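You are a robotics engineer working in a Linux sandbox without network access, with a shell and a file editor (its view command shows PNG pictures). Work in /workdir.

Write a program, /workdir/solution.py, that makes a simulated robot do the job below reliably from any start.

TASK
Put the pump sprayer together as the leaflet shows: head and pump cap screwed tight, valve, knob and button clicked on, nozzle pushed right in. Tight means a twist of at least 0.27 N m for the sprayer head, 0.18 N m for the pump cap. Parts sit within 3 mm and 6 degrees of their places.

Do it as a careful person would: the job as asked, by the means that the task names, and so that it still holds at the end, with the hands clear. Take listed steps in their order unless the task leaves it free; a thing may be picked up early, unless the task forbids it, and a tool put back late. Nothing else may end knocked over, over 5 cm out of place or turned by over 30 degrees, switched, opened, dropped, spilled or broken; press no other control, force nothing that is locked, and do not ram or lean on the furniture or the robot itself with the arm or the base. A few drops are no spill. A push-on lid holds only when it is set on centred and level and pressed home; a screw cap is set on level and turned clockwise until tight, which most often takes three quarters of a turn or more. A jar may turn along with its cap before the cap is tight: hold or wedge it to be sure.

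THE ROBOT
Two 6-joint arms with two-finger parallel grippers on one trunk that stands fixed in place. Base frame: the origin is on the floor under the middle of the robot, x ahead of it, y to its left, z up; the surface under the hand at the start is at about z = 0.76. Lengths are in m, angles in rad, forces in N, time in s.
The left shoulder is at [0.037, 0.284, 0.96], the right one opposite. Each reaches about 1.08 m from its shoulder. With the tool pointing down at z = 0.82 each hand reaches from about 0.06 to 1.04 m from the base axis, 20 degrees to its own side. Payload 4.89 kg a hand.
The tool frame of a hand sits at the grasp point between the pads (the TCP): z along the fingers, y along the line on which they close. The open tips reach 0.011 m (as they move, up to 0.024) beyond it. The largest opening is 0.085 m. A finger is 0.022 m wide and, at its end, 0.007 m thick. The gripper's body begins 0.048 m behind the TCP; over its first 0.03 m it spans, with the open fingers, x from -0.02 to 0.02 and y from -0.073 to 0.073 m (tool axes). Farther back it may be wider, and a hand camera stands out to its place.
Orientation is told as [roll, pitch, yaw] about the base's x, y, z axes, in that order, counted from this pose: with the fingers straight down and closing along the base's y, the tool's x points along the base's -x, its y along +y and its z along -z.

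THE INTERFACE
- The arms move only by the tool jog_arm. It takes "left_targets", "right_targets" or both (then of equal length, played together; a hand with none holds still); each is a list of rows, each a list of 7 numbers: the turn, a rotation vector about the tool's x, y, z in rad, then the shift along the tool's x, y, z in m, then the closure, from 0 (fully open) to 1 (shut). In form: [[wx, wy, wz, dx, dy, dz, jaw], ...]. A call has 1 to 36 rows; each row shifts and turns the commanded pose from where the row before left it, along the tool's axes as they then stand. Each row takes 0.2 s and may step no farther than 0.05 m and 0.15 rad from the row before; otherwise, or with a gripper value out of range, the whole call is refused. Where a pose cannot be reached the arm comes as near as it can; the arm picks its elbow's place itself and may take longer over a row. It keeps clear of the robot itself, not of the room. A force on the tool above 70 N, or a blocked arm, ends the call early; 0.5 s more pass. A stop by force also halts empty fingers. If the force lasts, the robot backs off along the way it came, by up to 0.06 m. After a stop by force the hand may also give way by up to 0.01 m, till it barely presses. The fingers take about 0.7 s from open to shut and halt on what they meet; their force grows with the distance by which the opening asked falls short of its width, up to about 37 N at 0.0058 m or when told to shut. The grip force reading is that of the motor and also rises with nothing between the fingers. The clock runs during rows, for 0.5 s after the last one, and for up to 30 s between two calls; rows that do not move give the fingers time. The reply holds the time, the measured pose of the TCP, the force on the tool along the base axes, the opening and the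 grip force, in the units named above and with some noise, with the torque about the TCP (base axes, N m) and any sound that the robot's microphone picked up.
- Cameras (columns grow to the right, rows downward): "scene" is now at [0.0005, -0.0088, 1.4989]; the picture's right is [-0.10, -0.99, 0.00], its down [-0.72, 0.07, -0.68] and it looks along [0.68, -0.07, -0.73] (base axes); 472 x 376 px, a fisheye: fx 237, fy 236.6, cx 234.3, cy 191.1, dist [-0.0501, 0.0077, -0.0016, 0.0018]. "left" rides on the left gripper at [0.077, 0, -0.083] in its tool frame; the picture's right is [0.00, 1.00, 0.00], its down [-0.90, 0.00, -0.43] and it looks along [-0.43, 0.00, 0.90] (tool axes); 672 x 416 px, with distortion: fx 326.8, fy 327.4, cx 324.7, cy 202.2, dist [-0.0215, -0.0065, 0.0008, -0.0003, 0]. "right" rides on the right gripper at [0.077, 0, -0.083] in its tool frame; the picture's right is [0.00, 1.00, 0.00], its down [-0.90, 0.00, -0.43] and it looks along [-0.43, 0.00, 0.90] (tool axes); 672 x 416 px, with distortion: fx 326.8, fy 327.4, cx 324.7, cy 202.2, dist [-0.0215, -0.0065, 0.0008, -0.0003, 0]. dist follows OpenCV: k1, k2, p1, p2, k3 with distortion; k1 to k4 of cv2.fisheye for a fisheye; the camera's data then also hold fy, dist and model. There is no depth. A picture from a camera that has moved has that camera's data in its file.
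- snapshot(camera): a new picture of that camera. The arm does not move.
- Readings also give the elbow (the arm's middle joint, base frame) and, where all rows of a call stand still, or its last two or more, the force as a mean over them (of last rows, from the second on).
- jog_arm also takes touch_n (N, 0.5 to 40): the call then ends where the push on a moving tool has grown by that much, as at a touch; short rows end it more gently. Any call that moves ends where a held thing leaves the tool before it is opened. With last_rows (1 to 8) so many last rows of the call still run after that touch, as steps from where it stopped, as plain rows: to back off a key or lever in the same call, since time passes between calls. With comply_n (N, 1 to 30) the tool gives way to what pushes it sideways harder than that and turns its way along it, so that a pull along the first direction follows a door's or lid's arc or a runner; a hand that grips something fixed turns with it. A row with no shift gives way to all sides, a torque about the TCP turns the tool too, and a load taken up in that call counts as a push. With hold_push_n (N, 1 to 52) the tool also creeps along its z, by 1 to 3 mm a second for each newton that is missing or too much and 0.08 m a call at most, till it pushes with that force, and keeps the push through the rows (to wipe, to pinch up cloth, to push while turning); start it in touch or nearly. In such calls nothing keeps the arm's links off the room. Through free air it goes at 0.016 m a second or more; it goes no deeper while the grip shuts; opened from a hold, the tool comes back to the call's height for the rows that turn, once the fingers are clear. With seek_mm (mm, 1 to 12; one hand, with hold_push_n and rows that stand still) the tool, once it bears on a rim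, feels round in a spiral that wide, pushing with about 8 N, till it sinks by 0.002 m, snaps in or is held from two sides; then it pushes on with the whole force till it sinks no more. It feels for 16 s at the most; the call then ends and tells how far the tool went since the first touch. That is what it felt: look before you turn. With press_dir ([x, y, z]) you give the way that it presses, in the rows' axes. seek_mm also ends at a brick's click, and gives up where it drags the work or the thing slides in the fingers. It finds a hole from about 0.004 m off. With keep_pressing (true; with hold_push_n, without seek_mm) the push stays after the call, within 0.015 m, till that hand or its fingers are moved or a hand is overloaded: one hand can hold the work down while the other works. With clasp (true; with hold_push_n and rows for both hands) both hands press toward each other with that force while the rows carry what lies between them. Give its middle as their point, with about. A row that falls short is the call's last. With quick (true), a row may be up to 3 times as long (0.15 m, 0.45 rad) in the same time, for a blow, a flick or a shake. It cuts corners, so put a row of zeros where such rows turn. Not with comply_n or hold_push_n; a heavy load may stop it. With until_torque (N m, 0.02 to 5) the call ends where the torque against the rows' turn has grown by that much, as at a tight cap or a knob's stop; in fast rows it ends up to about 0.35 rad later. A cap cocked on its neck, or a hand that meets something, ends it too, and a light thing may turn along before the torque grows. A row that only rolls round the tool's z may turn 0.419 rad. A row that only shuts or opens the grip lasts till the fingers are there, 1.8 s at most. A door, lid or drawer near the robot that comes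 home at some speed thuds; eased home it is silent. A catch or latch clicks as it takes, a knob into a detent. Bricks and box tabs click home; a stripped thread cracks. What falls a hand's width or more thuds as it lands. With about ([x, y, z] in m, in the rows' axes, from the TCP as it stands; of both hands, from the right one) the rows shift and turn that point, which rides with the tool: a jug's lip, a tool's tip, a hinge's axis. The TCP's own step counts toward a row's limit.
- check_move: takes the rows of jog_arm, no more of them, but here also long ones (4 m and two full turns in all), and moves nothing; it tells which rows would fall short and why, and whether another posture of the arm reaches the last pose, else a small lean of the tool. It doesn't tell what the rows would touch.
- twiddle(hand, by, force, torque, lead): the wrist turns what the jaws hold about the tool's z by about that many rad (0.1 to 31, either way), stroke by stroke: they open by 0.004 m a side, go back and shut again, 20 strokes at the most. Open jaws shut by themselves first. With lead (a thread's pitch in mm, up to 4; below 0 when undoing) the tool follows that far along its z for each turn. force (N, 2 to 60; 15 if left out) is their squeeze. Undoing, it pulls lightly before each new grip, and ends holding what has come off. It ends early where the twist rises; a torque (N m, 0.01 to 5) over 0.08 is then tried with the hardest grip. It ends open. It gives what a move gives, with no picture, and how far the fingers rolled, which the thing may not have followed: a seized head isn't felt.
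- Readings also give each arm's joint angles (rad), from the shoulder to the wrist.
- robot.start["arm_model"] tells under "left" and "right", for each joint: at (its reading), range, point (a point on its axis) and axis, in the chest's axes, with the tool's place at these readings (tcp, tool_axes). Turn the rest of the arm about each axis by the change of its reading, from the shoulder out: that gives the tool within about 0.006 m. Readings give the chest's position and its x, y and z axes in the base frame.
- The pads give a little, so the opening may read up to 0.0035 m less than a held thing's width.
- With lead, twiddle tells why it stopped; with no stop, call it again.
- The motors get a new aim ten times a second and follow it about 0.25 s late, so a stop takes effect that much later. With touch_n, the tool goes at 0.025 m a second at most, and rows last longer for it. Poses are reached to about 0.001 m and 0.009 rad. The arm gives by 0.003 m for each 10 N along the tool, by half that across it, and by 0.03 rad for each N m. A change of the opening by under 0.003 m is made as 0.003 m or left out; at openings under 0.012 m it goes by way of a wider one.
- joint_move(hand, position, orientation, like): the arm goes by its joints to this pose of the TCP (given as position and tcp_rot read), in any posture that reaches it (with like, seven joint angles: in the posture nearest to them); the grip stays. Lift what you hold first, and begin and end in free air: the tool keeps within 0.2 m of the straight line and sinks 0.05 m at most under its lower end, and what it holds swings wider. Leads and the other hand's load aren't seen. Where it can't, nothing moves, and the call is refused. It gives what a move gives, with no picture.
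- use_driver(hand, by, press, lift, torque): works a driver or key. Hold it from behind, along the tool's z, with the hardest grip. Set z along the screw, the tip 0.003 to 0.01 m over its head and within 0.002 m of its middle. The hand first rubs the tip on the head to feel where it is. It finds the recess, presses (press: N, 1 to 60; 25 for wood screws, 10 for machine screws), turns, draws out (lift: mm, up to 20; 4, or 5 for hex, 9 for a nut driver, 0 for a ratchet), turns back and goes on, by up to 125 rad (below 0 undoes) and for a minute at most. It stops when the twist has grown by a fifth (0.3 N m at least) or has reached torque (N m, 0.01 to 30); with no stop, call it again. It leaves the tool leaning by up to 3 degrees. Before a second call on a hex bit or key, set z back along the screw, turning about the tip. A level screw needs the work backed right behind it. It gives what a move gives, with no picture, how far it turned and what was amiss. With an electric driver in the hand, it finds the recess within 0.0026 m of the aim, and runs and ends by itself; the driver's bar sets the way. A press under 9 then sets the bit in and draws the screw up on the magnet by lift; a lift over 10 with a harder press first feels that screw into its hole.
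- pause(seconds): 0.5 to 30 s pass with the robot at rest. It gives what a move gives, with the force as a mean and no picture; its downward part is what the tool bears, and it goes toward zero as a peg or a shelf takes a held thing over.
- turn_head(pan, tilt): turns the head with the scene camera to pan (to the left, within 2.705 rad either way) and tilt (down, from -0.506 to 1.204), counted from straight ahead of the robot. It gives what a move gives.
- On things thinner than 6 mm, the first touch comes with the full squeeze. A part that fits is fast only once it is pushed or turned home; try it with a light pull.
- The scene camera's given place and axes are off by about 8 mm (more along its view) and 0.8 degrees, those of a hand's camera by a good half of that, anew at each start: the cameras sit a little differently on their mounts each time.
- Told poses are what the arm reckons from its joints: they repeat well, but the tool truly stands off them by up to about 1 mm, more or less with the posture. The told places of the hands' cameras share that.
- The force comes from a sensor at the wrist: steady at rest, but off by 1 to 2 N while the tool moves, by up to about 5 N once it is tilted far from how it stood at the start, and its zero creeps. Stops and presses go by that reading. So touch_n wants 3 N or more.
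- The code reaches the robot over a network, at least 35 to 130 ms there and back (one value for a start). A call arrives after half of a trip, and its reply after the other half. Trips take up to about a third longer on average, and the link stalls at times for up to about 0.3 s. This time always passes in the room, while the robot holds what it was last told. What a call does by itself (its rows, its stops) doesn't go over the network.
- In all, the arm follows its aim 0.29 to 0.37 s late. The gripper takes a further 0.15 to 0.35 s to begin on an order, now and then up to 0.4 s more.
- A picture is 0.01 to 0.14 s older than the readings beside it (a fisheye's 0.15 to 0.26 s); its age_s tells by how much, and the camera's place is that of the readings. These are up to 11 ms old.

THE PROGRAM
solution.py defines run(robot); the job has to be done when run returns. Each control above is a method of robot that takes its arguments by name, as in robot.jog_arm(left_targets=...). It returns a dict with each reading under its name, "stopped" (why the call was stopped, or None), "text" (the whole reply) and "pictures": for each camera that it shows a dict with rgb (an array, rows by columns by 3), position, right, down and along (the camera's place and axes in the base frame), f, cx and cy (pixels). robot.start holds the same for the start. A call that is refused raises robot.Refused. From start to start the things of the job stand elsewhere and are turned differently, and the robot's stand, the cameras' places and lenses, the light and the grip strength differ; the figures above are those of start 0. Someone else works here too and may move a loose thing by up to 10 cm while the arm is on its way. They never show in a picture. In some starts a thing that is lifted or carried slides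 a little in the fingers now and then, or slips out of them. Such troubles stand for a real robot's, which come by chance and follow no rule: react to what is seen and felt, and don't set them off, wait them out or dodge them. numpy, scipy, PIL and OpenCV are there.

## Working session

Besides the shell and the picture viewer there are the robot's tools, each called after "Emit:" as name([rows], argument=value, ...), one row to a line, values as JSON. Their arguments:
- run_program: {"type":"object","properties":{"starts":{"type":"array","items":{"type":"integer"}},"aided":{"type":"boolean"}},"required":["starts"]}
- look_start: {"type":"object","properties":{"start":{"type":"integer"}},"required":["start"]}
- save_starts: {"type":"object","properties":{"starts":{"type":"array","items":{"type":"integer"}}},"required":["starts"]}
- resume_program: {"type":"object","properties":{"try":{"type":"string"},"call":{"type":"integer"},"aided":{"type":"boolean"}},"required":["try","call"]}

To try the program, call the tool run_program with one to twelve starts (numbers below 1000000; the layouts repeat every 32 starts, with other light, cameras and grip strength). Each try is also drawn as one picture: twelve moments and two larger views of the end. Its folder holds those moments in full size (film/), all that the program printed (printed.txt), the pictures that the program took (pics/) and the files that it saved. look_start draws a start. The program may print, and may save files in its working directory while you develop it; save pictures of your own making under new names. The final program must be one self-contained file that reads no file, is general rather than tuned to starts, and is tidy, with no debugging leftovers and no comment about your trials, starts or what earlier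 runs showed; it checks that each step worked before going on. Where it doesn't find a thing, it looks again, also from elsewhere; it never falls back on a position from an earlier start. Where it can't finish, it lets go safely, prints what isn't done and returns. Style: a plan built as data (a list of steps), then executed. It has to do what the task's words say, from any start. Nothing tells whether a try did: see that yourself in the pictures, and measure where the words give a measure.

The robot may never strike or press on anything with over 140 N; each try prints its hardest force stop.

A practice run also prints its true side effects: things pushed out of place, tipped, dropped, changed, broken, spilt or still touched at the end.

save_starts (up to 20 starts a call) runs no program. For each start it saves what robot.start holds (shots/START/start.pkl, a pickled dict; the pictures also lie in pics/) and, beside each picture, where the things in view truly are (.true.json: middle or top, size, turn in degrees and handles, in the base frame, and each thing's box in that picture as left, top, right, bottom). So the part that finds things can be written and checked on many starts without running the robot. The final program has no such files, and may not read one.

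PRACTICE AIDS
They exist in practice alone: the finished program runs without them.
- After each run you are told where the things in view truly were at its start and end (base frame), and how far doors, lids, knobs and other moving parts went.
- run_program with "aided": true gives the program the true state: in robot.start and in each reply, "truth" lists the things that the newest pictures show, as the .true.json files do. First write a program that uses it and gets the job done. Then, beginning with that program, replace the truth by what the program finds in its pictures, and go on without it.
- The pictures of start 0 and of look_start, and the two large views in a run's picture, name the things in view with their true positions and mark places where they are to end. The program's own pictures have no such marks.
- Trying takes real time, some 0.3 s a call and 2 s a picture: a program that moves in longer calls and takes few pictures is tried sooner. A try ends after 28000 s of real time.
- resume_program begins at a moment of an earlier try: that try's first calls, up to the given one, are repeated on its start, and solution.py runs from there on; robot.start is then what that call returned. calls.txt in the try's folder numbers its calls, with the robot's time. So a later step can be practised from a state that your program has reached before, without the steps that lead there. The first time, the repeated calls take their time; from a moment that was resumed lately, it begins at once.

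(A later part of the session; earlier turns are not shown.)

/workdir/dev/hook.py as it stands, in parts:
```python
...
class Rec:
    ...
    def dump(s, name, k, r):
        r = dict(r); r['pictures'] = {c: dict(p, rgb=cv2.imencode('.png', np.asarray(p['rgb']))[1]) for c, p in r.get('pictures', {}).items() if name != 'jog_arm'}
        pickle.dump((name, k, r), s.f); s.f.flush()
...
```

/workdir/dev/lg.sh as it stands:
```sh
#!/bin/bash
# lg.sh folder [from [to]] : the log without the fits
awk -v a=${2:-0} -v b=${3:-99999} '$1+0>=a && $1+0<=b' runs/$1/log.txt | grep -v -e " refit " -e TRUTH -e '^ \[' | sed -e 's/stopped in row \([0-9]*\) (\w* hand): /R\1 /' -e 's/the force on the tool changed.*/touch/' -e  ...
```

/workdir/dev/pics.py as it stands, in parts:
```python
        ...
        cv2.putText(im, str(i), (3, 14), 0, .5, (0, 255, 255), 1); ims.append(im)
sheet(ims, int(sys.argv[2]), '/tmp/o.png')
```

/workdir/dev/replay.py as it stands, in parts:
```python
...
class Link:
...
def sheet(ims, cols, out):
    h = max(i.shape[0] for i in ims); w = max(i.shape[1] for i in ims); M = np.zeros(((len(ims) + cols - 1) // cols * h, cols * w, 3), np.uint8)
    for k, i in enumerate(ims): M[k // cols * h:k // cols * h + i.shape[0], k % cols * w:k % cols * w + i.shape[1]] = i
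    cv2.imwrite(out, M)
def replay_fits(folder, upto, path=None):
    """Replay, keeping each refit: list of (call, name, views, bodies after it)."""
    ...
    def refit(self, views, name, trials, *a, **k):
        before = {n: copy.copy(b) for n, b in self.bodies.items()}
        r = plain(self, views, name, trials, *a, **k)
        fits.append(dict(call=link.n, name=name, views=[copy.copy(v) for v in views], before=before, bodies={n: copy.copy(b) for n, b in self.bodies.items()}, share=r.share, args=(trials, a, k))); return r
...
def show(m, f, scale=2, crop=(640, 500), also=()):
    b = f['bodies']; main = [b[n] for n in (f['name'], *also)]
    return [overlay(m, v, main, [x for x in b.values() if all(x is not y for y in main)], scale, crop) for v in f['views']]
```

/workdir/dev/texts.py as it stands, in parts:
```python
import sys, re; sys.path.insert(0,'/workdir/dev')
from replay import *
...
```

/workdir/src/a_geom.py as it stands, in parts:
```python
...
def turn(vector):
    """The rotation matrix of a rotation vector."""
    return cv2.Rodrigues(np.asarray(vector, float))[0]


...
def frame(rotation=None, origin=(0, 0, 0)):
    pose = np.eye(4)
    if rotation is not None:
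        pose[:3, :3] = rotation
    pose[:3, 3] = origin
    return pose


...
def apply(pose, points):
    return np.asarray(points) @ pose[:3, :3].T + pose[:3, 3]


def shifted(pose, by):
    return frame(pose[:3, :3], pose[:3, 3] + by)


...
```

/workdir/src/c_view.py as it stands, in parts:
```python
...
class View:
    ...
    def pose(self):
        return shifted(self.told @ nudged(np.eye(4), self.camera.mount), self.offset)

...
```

```bash
cd /workdir; for d in runs/030_*; do echo -n "${d#runs/030_start} "; grep -E "in hand barrel" $d/log.txt | awk '{printf "%s ", $NF}'; echo -n " | "; grep -B1 " measure barrel" $d/log.txt | grep refit | awk '{printf "%s ", $6}'; echo; done; W=190 dev/lg.sh 030_start37 | grep -B8 -A8 "cannot be put"; W=190 dev/lg.sh 030_start44 | grep -B4 -A6 "did not close"
```

```text
33 0.71 0.55  | 0.59+0.04/580 
35 0.66 0.61  | 0.41+0.04/541 
37 0.64 0.75  | 0.81+0.04/533 
38 0.69 0.37 0.31 0.31 0.30  | 0.33+0.04/552 0.44+0.04/551 
40 0.73 0.44  | 0.40+0.04/550 
41 0.72 0.73  | 0.79+0.04/514 
42 0.77 0.56  | 0.51+0.04/568 
43 0.57 0.72  | 0.71+0.04/533 
44 0.86 0.58  | 0.68+0.04/565 
48 0.67 0.11 0.13 0.12 0.65 0.16 0.17 0.17 0.69 0.19 0.21 0.66 0.19 0.19 0.66 0.18 0.19 0.83 0.35  | 0.22+0.04/578 0.43+0.04/549 
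52 0.77 0.58 0.36 0.37 0.31  | 0.19+0.04/522 0.40+0.04/515 
59 0.72 0.60  | 0.77+0.04/534 
 347 809 push 17 [ 0. 0.2 -0.5] [ 0.3 -0.2 17.5] []
 348 811 push 22 [-0.3 0. -1.7] [-0.5 -0.8 20.7] ['snap']
 356 827 inspect knob [-0.4 0.3 0.3]
 356 827 ===== click the button on
 360 835 lies button [655.5 280.6 769.2] tilt 0.0
 360 835 grasp button left w 19+18 slant 0 lean 0 cost 1.43 short 3 1
 364 843 gripped button gap 18.9 [0.1 0.2 0.1] [-0.2 -0.1 0.1] [0.2 0.3 0.1] None
 366 846 in hand button [ 1.5 -0.7 0. 0. 0.2 0.3] 0.81
 366 846 TROUBLE button the button cannot be put on as it is held | None []
 368 847 in hand button [ 2. -0.7 0. -0.1 0.2 0.5] 0.82
 369 847 in hand button [ 2.5 -0.7 0. -0.2 0.2 0.6] 0.83
 378 873 lies button [ 673.6 -198.9 768.8] tilt 0.0
 378 873 grasp button right w 19+18 slant 0 lean 0 cost 1.80 short 0 1
 382 884 gripped button gap 18.9 [0. 0.1 0.3] [-0. 0. 0.1] [-0.3 -0.4 0.4] None
 384 886 in hand button [-1.1 -0.5 -0.1 -0.5 1.1 0.9] 0.68
 386 890 in hand button [-3.4 0.1 -0.1 -0.9 0.5 0.6] 0.82
 392 899 measure button [-5.2 -2.3 -0.2 -0. 0.3 -0.7] [ 2.4 0.8 -0.3 -0.2 0. 0. ]
 26 50 ===== click the valve on
 31 92 lies valve [601.9 126.6 775.6] tilt 90.0
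 31 92 grasp valve left w 16+12 slant 75 lean 15 cost 3.25 short 0 1
 36 117 gripped valve gap 0.0 [-0.1 -0. -0. ] [ 0.4 -0.2 0.2] [-0.8 0.5 0.8] None
 37 119 TROUBLE valve the fingers did not close on the valve | None []
 59 167 search valve 0.85/528 [ 0.8 0.6 -0. 0.6 0.2 0.8]
 64 183 lies valve [582.5 202.4 776.1] tilt 90.0
 64 183 grasp valve left w 16+18 slant 75 lean 15 cost 2.32 short 0 1
 68 197 gripped valve gap 15.6 [-0. -0. 0.1] [-0.7 0.6 -0.3] [-0.1 0.4 0.8] None
 70 200 in hand valve [ 0.2 1.4 -0.8 -0.1 -0.2 0.2] 0.87
 72 204 in hand valve [ 0. 2.7 -0. 0.6 -0.1 0.9] 0.66
```

```bash
cd /workdir; cat src/d_arm.py; grep -n "^def \|^class \|    def " src/a_geom.py
```

```text
from c_view import *


# ---------------------------------------------------------------- the arms

DOWN = np.diag([-1.0, 1.0, -1.0])  # the tool's axes with the fingers straight down
WRIST_RANGE = 2.85


class Trouble(Exception):
    """Something did not go as planned."""


def level(yaw=0.0, pitch=0.0):
    """The tool's axes, turned from straight down: a pitch below zero lifts the fingers toward the yaw."""
    return turn(Z * yaw) @ turn(Y * pitch) @ DOWN


class Arm:
    """An arm's geometry, with the elbow up and the wrist the way round in which it starts."""

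    def __init__(self, model, chest):
        points, across = np.array(model['point']) + chest, np.array(model['axis'][1])
        tcp, along = np.array(model['tcp']) + chest, np.array(model['tool_axes'][2])
        self.base, self.limits = points[0], np.array(model['range'])
        self.hand_length = (tcp - points[5]) @ along
        joints = np.array([points[1], points[3], points[5], tcp - self.hand_length * along]) - self.base
        self.offsets = joints @ across
        self.lengths = np.linalg.norm(np.diff(joints - np.outer(self.offsets, across), axis=0), axis=1)

    def posture(self, tools):
        """For each tool pose: its (heading, pitch, roll, spin), how far the joints are from their limits, the links."""
        upper, fore, link_length = self.lengths
        wrist = tools[:, :3, 3] - self.hand_length * tools[:, :3, 2]
        x, y, z = (wrist - self.base).T
        heading = np.arctan2(y, x) - np.arcsin(np.clip(self.offsets[3] / np.hypot(x, y), -1, 1))
        out, across = (np.c_[np.cos(heading + a), np.sin(heading + a), 0 * z] for a in (0, QUARTER))
        own = np.einsum('nji,njk->nik', np.stack([out, across, 0 * out + Z], 2), tools[:, :3, :3]) @ DOWN
        pitch, roll = np.arctan2(own[:, 0, 2], own[:, 2, 2]), np.arcsin(np.clip(-own[:, 1, 2], -1, 1))
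        spin = np.arctan2(own[:, 1, 0], own[:, 1, 1])
        knuckle = wrist - link_length * (np.cos(pitch)[:, None] * out - np.sin(pitch)[:, None] * Z)
        radius, height = np.sum((knuckle - self.base) * out, 1), (knuckle - self.base)[:, 2]
        span = np.hypot(radius, height)
        bend = np.arccos(np.clip((span ** 2 - upper ** 2 - fore ** 2) / (2 * upper * fore), -1, 1))
        lean = np.arctan2(radius, height) - np.arctan2(fore * np.sin(bend), upper + fore * np.cos(bend))
        spare = np.min([np.minimum(angle - low, high - angle) for angle, (low, high) in (
            (heading, (-1.7, 1.7)), (lean, self.limits[1]), (bend, (0.2, self.limits[3, 1])),
            (lean + bend - pitch, self.limits[4]), (roll, (-1.3, 1.3)), (spin, self.limits[6]))], axis=0)
        elbow = self.base + upper * (np.sin(lean)[:, None] * out + np.cos(lean)[:, None] * Z)
        inner, outer = self.offsets[0] * across, (self.offsets[1] - self.offsets[3]) * across
        links = np.stack([
            (self.base + inner, elbow + inner), (elbow + inner, elbow + outer + self.offsets[3] * across),
            (elbow + self.offsets[1] * across, knuckle + outer), (knuckle + 1.28 * outer, knuckle),
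            (1.3 * knuckle - 0.3 * wrist, wrist), (wrist - 0.03 * tools[:, :3, 2], wrist + 0.06 * tools[:, :3, 2])])
        return np.c_[heading, pitch, roll, spin], spare, links.transpose(2, 0, 1, 3)

    LINK_RADII = (0.06, 0.06, 0.047, 0.044, 0.044, 0.044)

    def between(self, start, end, step=0.012):
        """Tool poses on a straight line, turning so that the wrist's joints move evenly."""
        angles = self.posture(np.array([start, end]))[0]
        length = max(np.linalg.norm(end[:3, 3] - start[:3, 3]), 0.18 * np.linalg.norm(angles[1] - angles[0]))
        return self.blend(start, end, np.linspace(0, 1, 2 + int(length / step)))

    def blend(self, start, end, shares):
        angles = self.posture(np.array([start, end]))[0]
        angles = angles[0] + shares[:, None] * (angles[1] - angles[0])
        tools = np.tile(np.eye(4), (len(shares), 1, 1))
        tools[:, :3, :3] = (Rotation.from_euler('z', angles[:, :1])
                            * Rotation.from_euler('YXZ', angles[:, 1:])).as_matrix() @ DOWN
        tools[:, :3, 3] = start[:3, 3] + shares[:, None] * (end[:3, 3] - start[:3, 3])
        return tools

    def solids(self, tool, gap):
        """The arm and its hand, as something to be hidden by or to keep clear of."""
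        found = [solid for shape in gripper(round(gap / MM)) for solid in shape.at(tool)]
        for (start, end), radius in zip(self.posture(tool[None])[2][0], self.LINK_RADII):
            way = unit(end - start) * radius * 0.8
            found += beam(start - way, end + way, radius)
        return found


class Space:
    """Where one arm may go: it knows the obstacles, the other arm and what the hand carries."""

    def __init__(self, arm, solids, other_solids, gap, load=np.zeros((0, 3))):
        self.arm, self.things, self.other = arm, Shape(solids), Shape(other_solids)
        points, berth = hand_points(round(gap / MM))
        self.points, self.berth = np.vstack([points, load]), np.r_[berth, np.zeros(len(load))]

    def room(self, tools, most=0.02):
        """For each tool pose, the clearance that is left (below zero where it collides or cannot be reached)."""
        _, spare, links = self.arm.posture(tools)
        left = np.full(len(tools), -1.0)
        shares = np.linspace(0, 1, 7)[:, None]
        radii = np.repeat(self.arm.LINK_RADII, len(shares))
        for chunk in np.array_split(np.nonzero(spare > 0)[0], 1 + len(tools) // 16):
            if len(chunk):
                hand = (self.points @ tools[chunk, :3, :3].transpose(0, 2, 1) + tools[chunk, None, :3, 3]).reshape(-1, 3)
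                limbs = (links[chunk, :, :1] + shares * (links[chunk, :, 1:] - links[chunk, :, :1])).reshape(-1, 3)
                left[chunk] = np.min([
                    (shape.distance(points, most + np.max(berth)).reshape(len(chunk), -1) - berth).min(1)
                    for shape, points, berth in ((self.things, hand, self.berth), (self.things, limbs, radii + 0.02),
                                                 (self.other, hand, 0.02), (self.other, limbs, radii + 0.025))], axis=0)
        return np.minimum(left, 0.5 * (spare - 0.04))

    def passes(self, start, end, margin):
        """Whether the straight way keeps the margin, or near its ends as much as they have."""
        tools = self.arm.between(start, end)
        spin = self.arm.posture(tools)[0][:, 3]
        if np.abs(np.diff(spin)).max() > 1:
            return False
        room = self.room(tools)
        steps = np.arange(len(tools)) * 1.5 * MM - MM
        need = np.minimum(margin, np.minimum(room[0] + steps, room[-1] + steps[::-1]))
        return bool(np.all(room >= np.maximum(need, -0.05)))

    def route(self, start, end):
        """Way points from start to end, or None."""
        if self.room(end[None])[0] < -2 * MM:
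            return None
        return self.detour(start, end, 0.015) or self.detour(start, end, 0.006) or self.wander(start, end, 0.008)

    def detour(self, start, end, margin):
        """Way points from start to end: straight if that is free, else over or round the obstacles; or None."""
        if self.passes(start, end, margin):
            return [end]
        low, ways = max(start[2, 3], end[2, 3]), itertools.product((0, 0.04, 0.09, 0.15, 0.22, 0.3), (0, 0.08, 0.16, 0.26))
        for height, back in sorted(ways, key=lambda way: way[0] + 2 * way[1]):
            top = [shifted(pose, (-back, 0, low + height - pose[2, 3])) for pose in (start, end)]
            half = self.arm.blend(*top, np.array([0.5]))[0]
            for stops in ([half], top, [top[0], frame(start[:3, :3], half[:3, 3]), half, top[1]]):
                if (self.room(np.array(stops)).min() > min(margin, 0.005)
                        and all(self.passes(a, b, margin) for a, b in zip([start] + stops, stops + [end]))):
                    return stops + [end]
        return None

    def wander(self, start, end, margin):
        """A route found by growing trees of free straight moves from both its ends, or None."""
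        random, trees = np.random.default_rng(0), ([[start]], [[end]])
        for k in range(500):
            tree, other = trees[k % 2], trees[1 - k % 2]
            path = tree[random.integers(len(tree))]
            axes = self.arm.blend(path[-1], other[0][0], random.random(1) ** 2)[0][:3, :3]
            pose = frame(axes, path[-1][:3, 3] + random.normal((-0.02, 0, 0.03), random.uniform(0.015, 0.07)))
            if self.room(pose[None])[0] > margin and self.passes(path[-1], pose, margin):
                tree.append(path + [pose])
                for rest in other[0], other[random.integers(len(other))]:
                    if self.passes(pose, rest[-1], margin):
                        return (path + [pose] + rest[::-1])[::1 - 2 * (k % 2)][1:]
        return None


class Robot:
    """The robot's controls in terms of tool poses, with its latest readings."""

    def __init__(self, link):
        self.link, self.reading, self.sounds = link, link.start, []
        chest = np.array(link.start['chest position'])
        self.arms = {hand: Arm(link.start['arm_model'][hand], chest) for hand in HANDS}
        self.cameras = {hand: Camera() for hand in HANDS}
        self.aims = {hand: self.tool(hand) for hand in HANDS}
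        self.closures = dict.fromkeys(HANDS, 0.0)

    def tool(self, hand):
        axes = Rotation.from_euler('xyz', self.reading[hand + '_tcp_rot']).as_matrix() @ DOWN
        return frame(axes, self.reading[hand + '_position'])

    def gap(self, hand):
        return float(np.clip(self.reading[hand + '_finger_gap'], 0, FULL_GAP))

    def force(self, hand):  #DEV
        return np.array(self.reading[hand + '_ft_force'])  #DEV
  #DEV
    def twist(self, hand):
        """The torque against a clockwise turn about the vertical."""
        return self.reading[hand + '_ft_torque'][2]

    def wrist_left(self, hand, tool):
        """How far the wrist can still turn the tool clockwise."""
        return self.arms[hand].posture(tool[None])[0][0, 3] + WRIST_RANGE

    def solids(self, hand):
        return self.arms[hand].solids(self.tool(hand), self.gap(hand))

    def picture(self, hand):
        picture = self.link.snapshot(camera=hand)['pictures'][hand]
        return View(picture, hand, self.cameras[hand], {h: self.tool(h) for h in HANDS},
                    self.solids('left') + self.solids('right'))

    def follow(self, hand, poses, **options):
        """Lead the tool through the poses, one row each. Tells why it was stopped, if it was."""
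        for first in range(0, len(poses), 36):
            rows, aim = [], self.aims[hand]
            for pose in poses[first:first + 36]:
                step, aim = inverse(aim) @ pose, pose
                rows.append([*np.round(np.r_[turn_of(step[:3, :3]), step[:3, 3]], 7).tolist(), self.closures[hand]])
            try:
                self.reading = self.link.jog_arm(**{hand + '_targets': rows}, **options)
            except self.link.Refused as refusal:
                raise Trouble(f'a move was refused: {refusal}') from None
            self.sounds += re.findall(r'heard: (.*)', self.reading['text'])
            miss = difference(self.tool(hand), aim)
            arrived = np.linalg.norm(miss[3:]) < 1.5 * MM and np.linalg.norm(miss[:3]) < 0.015
            plain = arrived and not self.reading['stopped'] and 'hold_push_n' not in options
            self.aims[hand] = nudged(aim, 0.25 * miss) if plain else self.tool(hand)
            if self.reading['stopped']:
                return self.reading['stopped']
        return None

    def glide(self, hand, stops, speed=0.2, **options):
        """Go through the way points on straight lines, easing into each."""
        arm, poses, start = self.arms[hand], [], self.aims[hand]
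        for end in stops:
            fine = arm.between(start, end, 0.004)
            turns = Rotation.from_matrix(fine[:-1, :3, :3].transpose(0, 2, 1) @ fine[1:, :3, :3]).magnitude()
            rows = max(np.linalg.norm(end[:3, 3] - start[:3, 3]) / (0.2 * speed), turns.max() * len(turns) / 0.135)
            ramp = np.minimum(1, np.minimum(*(np.arange(1, math.ceil(rows) + 2)[::s] / 2 for s in (1, -1))))
            poses += list(arm.blend(start, end, np.cumsum(ramp) / ramp.sum())) + [end]
            start = end
        return self.follow(hand, poses, **options)

    def order_gap(self, hand, gap):
        """Have the fingers go to this opening with the next move; at zero they shut with their whole force."""
        self.closures[hand] = float(np.clip(1 - gap / FULL_GAP, 0, 1))

    def open_to(self, hand, gap):
        self.order_gap(hand, gap)
        self.follow(hand, [self.aims[hand]] * 3)

    def push(self, hand, way, force, **options):
        """Push for a moment along a direction of the base frame."""
        return self.follow(hand, [self.aims[hand]] * 6, hold_push_n=force,
                           press_dir=(way @ self.aims[hand][:3, :3]).tolist(), **options)
21:def unit(v):
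25:def turn(vector):
30:def turn_of(matrix):
35:def frame(rotation=None, origin=(0, 0, 0)):
43:def inverse(pose):
47:def apply(pose, points):
51:def shifted(pose, by):
55:def nudged(pose, step):
60:def difference(a, b):
65:def swing(a, b):
71:def spun(angles):
76:def aligned(pose, direction, pivot=(0, 0, 0)):
82:def doubt(turns, shifts, lever=(0, 0, 0), axes=np.eye(3)):
91:class Solid:
102:def box(x, y, z, at=np.eye(4), marked=False):
108:def eased_box(x, y, z, by):
114:def beam(start, end, radius):
120:def lathe(*profile, at=np.eye(4)):
127:def hole(height, radius, at=np.eye(4)):
132:def place(x=0, y=0, z=0, rotation=(0, 0, 0)):
136:class Shape:
139:    def __init__(self, solids):
153:    def hull(self):
158:    def middle(self):
162:    def length(self):
165:    def at(self, pose):
168:    def local(self, index, vectors):
171:    def outer(self, index, vectors):
174:    def cast(self, eye, rays, shrink=0.0):
204:    def distance(self, points, most=0.05):
224:    def surface(self, index, spots):
231:    def creases(self, spacing):
249:    def skin(self, spacing):
262:    def limbs(self, eye, spacing):
277:def spread(count, most):
283:def scattered(points, count):
```

```bash
cd /workdir; cat > /tmp/v2.py <<'E'
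import sys; sys.path.insert(0,'/workdir/dev')
from replay import *
import copy
for s in sys.argv[1:]:
    log=open(f'/workdir/runs/030_start{s}/log.txt').read().splitlines()
    n=[int(l.split()[0]) for l in log if ' measure barrel' in l]
    m, job, fits = replay_fits(f'/workdir/runs/030_start{s}', n[-1])
    for f in [f for f in fits if f['name']=='barrel' and f['call'] in n and len(f['views'])==3]:
        trials,a,k=f['args']; res=[]
        for vs in (f['views'], f['views'][1:], f['views'][1:2], f['views'][2:], f['views'][:1]):
            job.bodies={n_:copy.copy(b) for n_,b in f['before'].items()}
            r=job.refit(vs,'barrel',trials,*a,**k); b=job.bodies['barrel']
            tip=m.apply(f['views'][0].tools[b.hand]@b.pose,np.array([0,0,-.178]))-job.bodies['head'].pose[:3,3]
            res.append('%.2f/%d %s'%(r.share,r.count,np.round(tip*1e3,1)))
        print(s,f['call'],*res,sep=' | ',flush=True)
    if s=='48':
        sheet(show(m,f,1,None),2,'/tmp/o.png')
E
(timeout 560 python /tmp/v2.py 48 40 > /tmp/a.txt 2>&1 &  timeout 560 python /tmp/v2.py 52 38 35 > /tmp/b.txt 2>&1; wait); grep "|" /tmp/a.txt /tmp/b.txt
```

```text
/tmp/a.txt:48 | 262 | 0.41/541 [ 1.5  4.9 71.1] | 0.55/364 [ 1.6  4.7 71.1] | 0.50/182 [ 1.5  5.  71.2] | 0.52/181 [ 1.2  4.4 71. ] | 0.34/228 [ 0.6  5.2 61.2]
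/tmp/a.txt:48 | 268 | 0.43/549 [-0.5 -1.5 61. ] | 0.59/372 [-0.5 -1.5 61. ] | 0.56/184 [-0.7 -1.7 60.9] | 0.60/190 [-0.7 -1.  61. ] | 0.24/154 [-7.1 -1.  50.1]
/tmp/a.txt:40 | 210 | 0.45/545 [ 1.   0.4 60.9] | 0.46/396 [ 0.9  0.6 60.9] | 0.55/200 [-1.3  8.7 59.9] | 0.41/204 [ 2.8  7.5 59.8] | 0.43/149 [-0.2  0.3 60.3]
/tmp/b.txt:52 | 176 | 0.38/485 [-28.6   0.5  71.4] | 0.49/342 [-28.6   0.6  71.4] | 0.46/174 [-29.4  -4.2  69.6] | 0.62/169 [-28.8   0.2  71.3] | 0.46/147 [-0.   2.8 61. ]
/tmp/b.txt:52 | 188 | 0.43/510 [ 0.6 -1.8 61.1] | 0.57/368 [ 0.6 -1.8 61.1] | 0.59/184 [ 0.8 -1.6 61.2] | 0.60/183 [-0.5  3.9 60.1] | 0.28/150 [ 0.1  0.6 60.7]
/tmp/b.txt:38 | 236 | 0.33/552 [ 2.   0.6 57.5] | 0.31/391 [ 1.9  1.9 57.8] | 0.31/195 [-3.6  7.6 59.6] | 0.37/198 [ 2.  5. 59.] | 0.33/167 [ 0.6 -0.2 60.7]
/tmp/b.txt:38 | 248 | 0.44/551 [-0.3 -0.7 63.7] | 0.50/386 [-0.3 -0.8 63.7] | 0.45/194 [-0.3  0.5 64.4] | 0.55/189 [ 1.   0.5 64.4] | 0.30/160 [-0.3 -0.1 61. ]
/tmp/b.txt:35 | 208 | 0.41/537 [-0.6  0.2 62.3] | 0.49/382 [-0.6  0.2 62.3] | 0.43/191 [ 1.7  2.5 61.2] | 0.71/191 [-0.7  0.8 62.2] | 0.54/151 [ 1.3  1.3 61.4]
```

View /tmp/o.png

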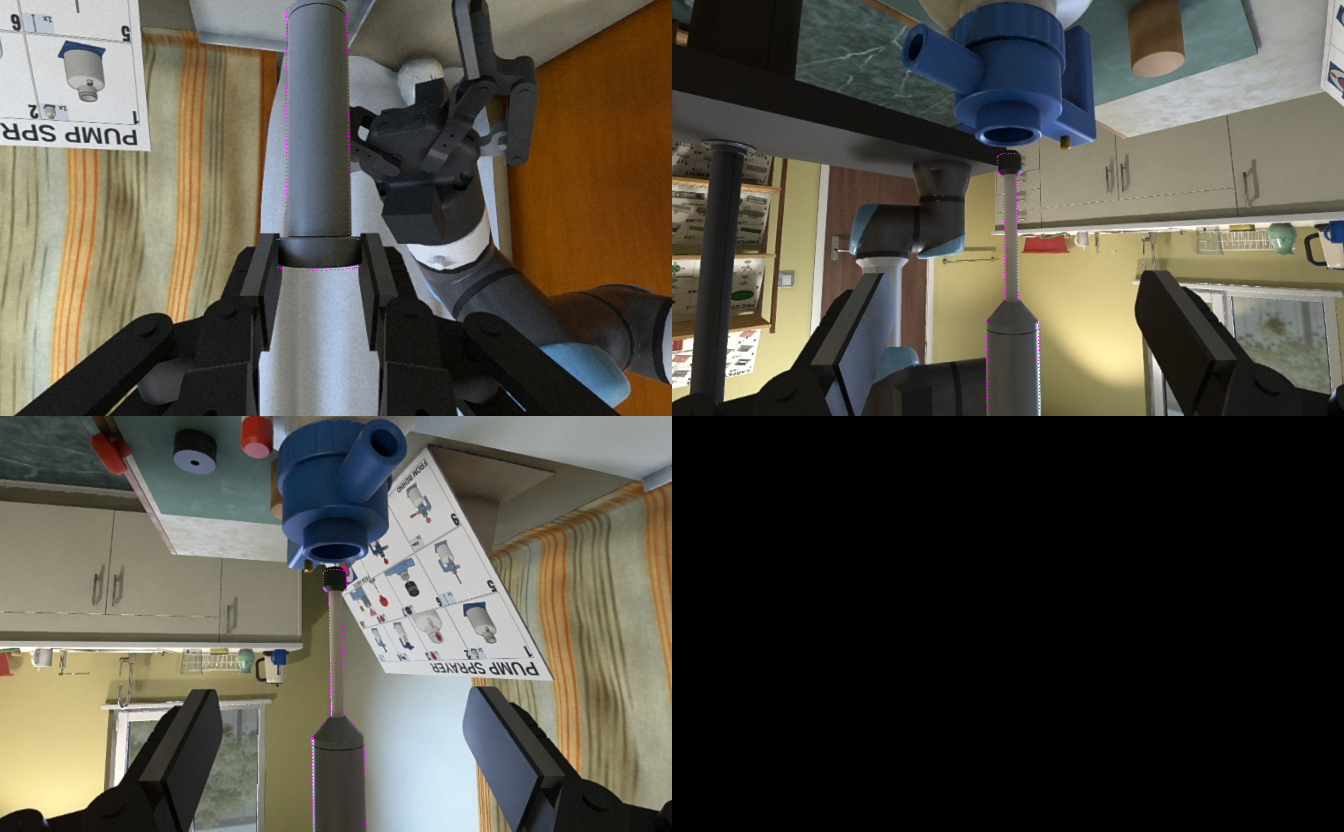

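```bash
cd /workdir; cat > /tmp/v2.py <<'E'
import sys; sys.path.insert(0,'/workdir/dev')
from replay import *
import copy
for s in sys.argv[1:]:
    log=open(f'/workdir/runs/030_start{s}/log.txt').read().splitlines()
    n=[int(l.split()[0]) for l in log if ' measure barrel' in l]
    m, job, fits = replay_fits(f'/workdir/runs/030_start{s}', n[-1])
    pickle.dump(0,open('/tmp/x','wb'))
    seen=set()
    for f in [f for f in fits if f['name']=='barrel' and f['before']['barrel'].hand and (len(f['views'])==3 or len(f['args'][0])==1)]:
        trials,a,k=f['args']; res=[]
        for col,off in (('grey',0),(None,0),(None,1),(None,2)):
            job.bodies={n_:copy.copy(b) for n_,b in f['before'].items()}; job.bodies['barrel'].colour=col
            tr=[(m.frame(m.turn(m.Y*(0,.12,-.2)[off]))@m.shifted(p,np.array([0,.004*off,0])),d*(1 if not off else .01),b) for p,d,b in trials]
            r=job.refit(f['views'],'barrel',tr,*a,**k); b=job.bodies['barrel']
            tip=m.apply(b.pose,np.array([0,0,-.178]))-m.apply(b.gripped,np.array([0,0,-.178]))
            res.append('%.2f %s'%(r.share,np.round(tip*1e3,1)) if not off else '%.2f'%r.share)
        print(s,f['call'],len(f['views']),*res,sep=' | ',flush=True)
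E
(timeout 570 python /tmp/v2.py 48 40 > /tmp/a.txt 2>&1 &  timeout 570 python /tmp/v2.py 52 38 35 > /tmp/b.txt 2>&1; wait); grep -h "|" /tmp/a.txt /tmp/b.txt
```

```text
48 | 158 | 1 | 0.67 [ 0.5  1.4 -1. ] | 0.88 [ 0.5  1.4 -1.1] | 0.19 | 0.11
48 | 161 | 1 | 0.11 [ 0.4  2.5 -0.7] | 0.82 [-1.6  1.9  1.9] | 0.25 | 0.27
48 | 163 | 1 | 0.13 [ 0.4  2.2 -0.6] | 0.83 [-1.6  1.8  1.8] | 0.31 | 0.28
48 | 164 | 1 | 0.12 [ 0.3  2.1 -0.4] | 0.82 [-1.6  1.8  1.8] | 0.29 | 0.28
48 | 178 | 1 | 0.65 [-0.  -0.1 -0.3] | 0.87 [ 0.  -0.2 -0.3] | 0.24 | 0.21
48 | 180 | 1 | 0.16 [ 0.1 -0.1 -0. ] | 0.88 [-0.  -0.3  2.9] | 0.25 | 0.40
48 | 182 | 1 | 0.17 [ 0.1 -0.3  0.1] | 0.89 [ 0.  -0.3  2.8] | 0.23 | 0.36
48 | 183 | 1 | 0.17 [ 0.1 -0.4  0.3] | 0.88 [ 0.  -0.3  2.9] | 0.21 | 0.35
48 | 197 | 1 | 0.69 [ 0.2 -0.3 -0.5] | 0.88 [ 0.1 -0.4 -0.3] | 0.21 | 0.15
48 | 199 | 1 | 0.19 [ 0.1 -0.6  0.1] | 0.80 [-0.  -0.5  3.2] | 0.26 | 0.33
48 | 201 | 1 | 0.21 [ 0.1 -0.3  0.6] | 0.88 [-0.1 -0.4  3.3] | 0.28 | 0.36
48 | 216 | 1 | 0.66 [ 0.4  0.2 -1.1] | 0.88 [ 0.4  0.1 -1. ] | 0.18 | 0.19
48 | 218 | 1 | 0.19 [ 0.5 -0.9 -0.2] | 0.87 [-0.1 -0.8  2. ] | 0.25 | 0.21
48 | 220 | 1 | 0.19 [ 0.5 -0.5  0. ] | 0.87 [-0.2 -0.6  1.6] | 0.31 | 0.27
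48 | 235 | 1 | 0.66 [ 0.2  0.7 -0.2] | 0.88 [ 0.3  0.6 -0.3] | 0.15 | 0.22
48 | 237 | 1 | 0.18 [ 0.3 -0.4 -0.3] | 0.89 [-0.1  0.1  3.4] | 0.26 | 0.23
48 | 239 | 1 | 0.19 [ 0.3 -0.1 -0.2] | 0.90 [-0.1  0.1  3.3] | 0.31 | 0.25
48 | 254 | 1 | 0.83 [-0.1  0.2  0.6] | 0.90 [ 0.   0.2 -0.2] | 0.29 | 0.21
48 | 256 | 1 | 0.14 [-0.3 -0.6  0.8] | 0.78 [-0.1 -0.6  2.2] | 0.21 | 0.22
48 | 262 | 3 | 0.41 [-0.6 -0.2  1.6] | 0.75 [-0.4 -0.1  1.8] | 0.18 | 0.22
48 | 268 | 3 | 0.43 [-0.5 -0.5  1.3] | 0.73 [-0.2 -0.2  1.7] | 0.16 | 0.22
40 | 202 | 1 | 0.73 [-0.1 -0.1  1.5] | 0.82 [-0.1 -0.1  1.7] | 0.12 | 0.09
40 | 204 | 1 | 0.44 [ 0.3 -1.1  1. ] | 0.89 [ 0.9 -1.   0.4] | 0.12 | 0.18
40 | 210 | 3 | 0.45 [-0.2 -1.1  0.9] | 0.80 [ 0.5 -0.8  1.4] | 0.18 | 0.24
52 | 168 | 1 | 0.77 [ 0.2  0.5 -1.5] | 0.82 [ 0.1  0.7 -1.3] | 0.11 | 0.23
52 | 170 | 1 | 0.10 [ 0.5 -0.7 -0.9] | 0.35 [ 0.2  2.1 -0.3] | 0.28 | 0.44
52 | 176 | 3 | 0.38 [-0.5  1.2  1.4] | 0.73 [-0.4  2.2  2. ] | 0.32 | 0.32
52 | 178 | 1 | 0.36 [-0.4  3.2  1.4] | 0.86 [0.2 3.  1. ] | 0.21 | 0.37
52 | 180 | 1 | 0.37 [-0.2  3.1  1.2] | 0.87 [0.3 3.  0.4] | 0.28 | 0.30
52 | 182 | 1 | 0.31 [-0.1  3.   1.7] | 0.84 [0.1 3.  1.3] | 0.33 | 0.35
52 | 188 | 3 | 0.43 [-0.2  0.9  1.2] | 0.75 [0.  1.7 1.6] | 0.25 | 0.28
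38 | 228 | 1 | 0.69 [0.4 1.6 1.4] | 0.74 [0.2 1.4 1.8] | 0.14 | 0.14
38 | 230 | 1 | 0.05 [0.2 3.  1.7] | 0.24 [0.4 1.9 4.3] | 0.13 | 0.21
38 | 236 | 3 | 0.33 [3.6 0.2 0.4] | 0.78 [ 0.6 -0.5 -0.2] | 0.28 | 0.26
38 | 238 | 1 | 0.31 [ 3.4 -0.1  0.5] | 0.71 [ 3.2 -0.3  1.4] | 0.21 | 0.25
38 | 240 | 1 | 0.31 [ 3.2 -0.5  0.5] | 0.85 [ 2.  -0.7  0.5] | 0.25 | 0.26
38 | 242 | 1 | 0.30 [3.1 0.  0.5] | 0.83 [ 2.1 -0.4  0.1] | 0.20 | 0.21
38 | 248 | 3 | 0.44 [ 1.  -0.6 -0.2] | 0.79 [ 1.1 -0.6 -0.2] | 0.27 | 0.28
35 | 200 | 1 | 0.66 [-0.1 -1.   0.5] | 0.90 [-0.  -1.   0.3] | 0.14 | 0.28
35 | 202 | 1 | 0.61 [-0.6 -1.9  0.5] | 0.83 [-0.8 -1.7  0.9] | 0.32 | 0.23
35 | 208 | 3 | 0.41 [-0.2 -2.8 -0.4] | 0.65 [-0.1 -2.6 -0.3] | 0.29 | 0.29
```

```bash
cd /workdir; sed -n 15,90p src/a_geom.py; cat dev/ed.py; for p in valve head rod cap knob button nozzle; do echo -n "$p in hand: "; grep -h "in hand $p" runs/030_*/log.txt | awk '{print $NF}' | sort -n | head -5 | tr '\n' ' '; echo -n " measure: ";  grep -h -B1 " measure $p" runs/030_*/log.txt | grep refit | python -c "
import sys,re
print(sorted(max(float(x) for x in re.findall(r' (\d\.\d\d)[+-]',l)) for l in sys.stdin)[:5],end='')"; echo -n " inspect: "; grep -h -B1 " inspect $p" runs/030_*/log.txt | grep refit | python -c "
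import sys,re
print(sorted(max(float(x) for x in re.findall(r' (\d\.\d\d)[+-]',l)) for l in sys.stdin)[:5])"; done;  grep -h -B1 " inspect barrel" runs/030_*/log.txt | grep refit | cut -c12-60
```

```text
X, Y, Z = np.eye(3)
HANDS = ('left', 'right')


# ---------------------------------------------------------------- frames

def unit(v):
    return v / np.maximum(np.linalg.norm(v, axis=-1, keepdims=True), 1e-12)


def turn(vector):
    """The rotation matrix of a rotation vector."""
    return cv2.Rodrigues(np.asarray(vector, float))[0]


def turn_of(matrix):
    """The rotation vector of a rotation matrix."""
    return Rotation.from_matrix(matrix).as_rotvec()


def frame(rotation=None, origin=(0, 0, 0)):
    pose = np.eye(4)
    if rotation is not None:
        pose[:3, :3] = rotation
    pose[:3, 3] = origin
    return pose


def inverse(pose):
    return frame(pose[:3, :3].T, -pose[:3, :3].T @ pose[:3, 3])


def apply(pose, points):
    return np.asarray(points) @ pose[:3, :3].T + pose[:3, 3]


def shifted(pose, by):
    return frame(pose[:3, :3], pose[:3, 3] + by)


def nudged(pose, step):
    """The pose turned about its origin by step[:3] and shifted by step[3:], in the outer axes."""
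    return frame(turn(step[:3]) @ pose[:3, :3], pose[:3, 3] + step[3:])


def difference(a, b):
    """The step with which nudged() takes b to a."""
    return np.r_[turn_of(a[:3, :3] @ b[:3, :3].T), a[:3, 3] - b[:3, 3]]


def swing(a, b):
    """The least rotation that takes direction a to direction b."""
    axis = np.cross(a, b)
    return turn(unit(axis) * math.atan2(np.linalg.norm(axis), a @ b))


def spun(angles):
    """Frames turned about z."""
    return np.array([frame(turn(Z * angle)) for angle in angles])


def aligned(pose, direction, pivot=(0, 0, 0)):
    """The pose turned about a point of its own until its z has that direction."""
    axes = swing(pose[:3, 2], unit(direction + 1e-6)) @ pose[:3, :3]
    return frame(axes, apply(pose, pivot) - axes @ pivot)


def doubt(turns, shifts, lever=(0, 0, 0), axes=np.eye(3)):
    """The covariance of a pose that may be off by so much along these axes, turning about a point `lever` short of it."""
    mix = np.block([[axes, 0 * axes], [np.cross(axes.T, lever).T, axes]])
    return mix @ np.diag(np.square(np.r_[np.ones(3) * turns, np.ones(3) * shifts])) @ mix.T


# ---------------------------------------------------------------- shapes

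@dataclass
def edit(path,*pairs):
    s=open(path).read()
    for a,b in pairs:
        assert s.count(a)==1,(path,a,s.count(a))
        s=s.replace(a,b)
    open(path,'w').write(s)
valve in hand: 0.66 0.67 0.68 0.71 0.73  measure: [0.74, 0.76, 0.78, 0.81, 0.81] inspect: [0.87, 0.88, 0.89, 0.89, 0.89]
head in hand: 0.35 0.61 0.62 0.63 0.64  measure: [0.61, 0.63, 0.64, 0.66, 0.67] inspect: [0.72, 0.74, 0.74, 0.74, 0.75]
rod in hand: 0.70 0.72 0.73 0.75 0.75  measure: [0.71, 0.74, 0.76, 0.77, 0.77] inspect: [0.7, 0.72, 0.74, 0.74, 0.75]
cap in hand: 0.61 0.61 0.63 0.64 0.65  measure: [0.68, 0.68, 0.69, 0.7, 0.71] inspect: [0.71, 0.73, 0.76, 0.78, 0.78]
knob in hand: 0.70 0.70 0.72 0.73 0.75  measure: [0.69, 0.76, 0.77, 0.77, 0.8] inspect: [0.82, 0.84, 0.85, 0.86, 0.89]
button in hand: 0.49 0.60 0.61 0.64 0.64  measure: [0.66, 0.67, 0.71, 0.72, 0.73] inspect: [0.88, 0.88, 0.89, 0.9, 0.91]
nozzle in hand: 0.69 0.70 0.77 0.78 0.79  measure: [0.78, 0.78, 0.79, 0.79, 0.8] inspect: [0.76, 0.77, 0.81, 0.85, 0.85]
 refit barrel 2 0.76+0.00/223
 refit barrel 2 0.81+0.00/242
 refit barrel 2 0.79+0.00/219
 refit barrel 2 0.67+0.00/217
 refit barrel 2 0.68+0.00/220
 refit barrel 2 0.78+0.00/244
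 refit barrel 2 0.83+0.00/223
 refit barrel 2 0.83+0.00/242
 refit barrel 2 0.80+0.00/242
 refit barrel 2 0.75+0.00/229
 refit barrel 2 0.75+0.00/221
 refit barrel 2 0.78+0.00/220
```

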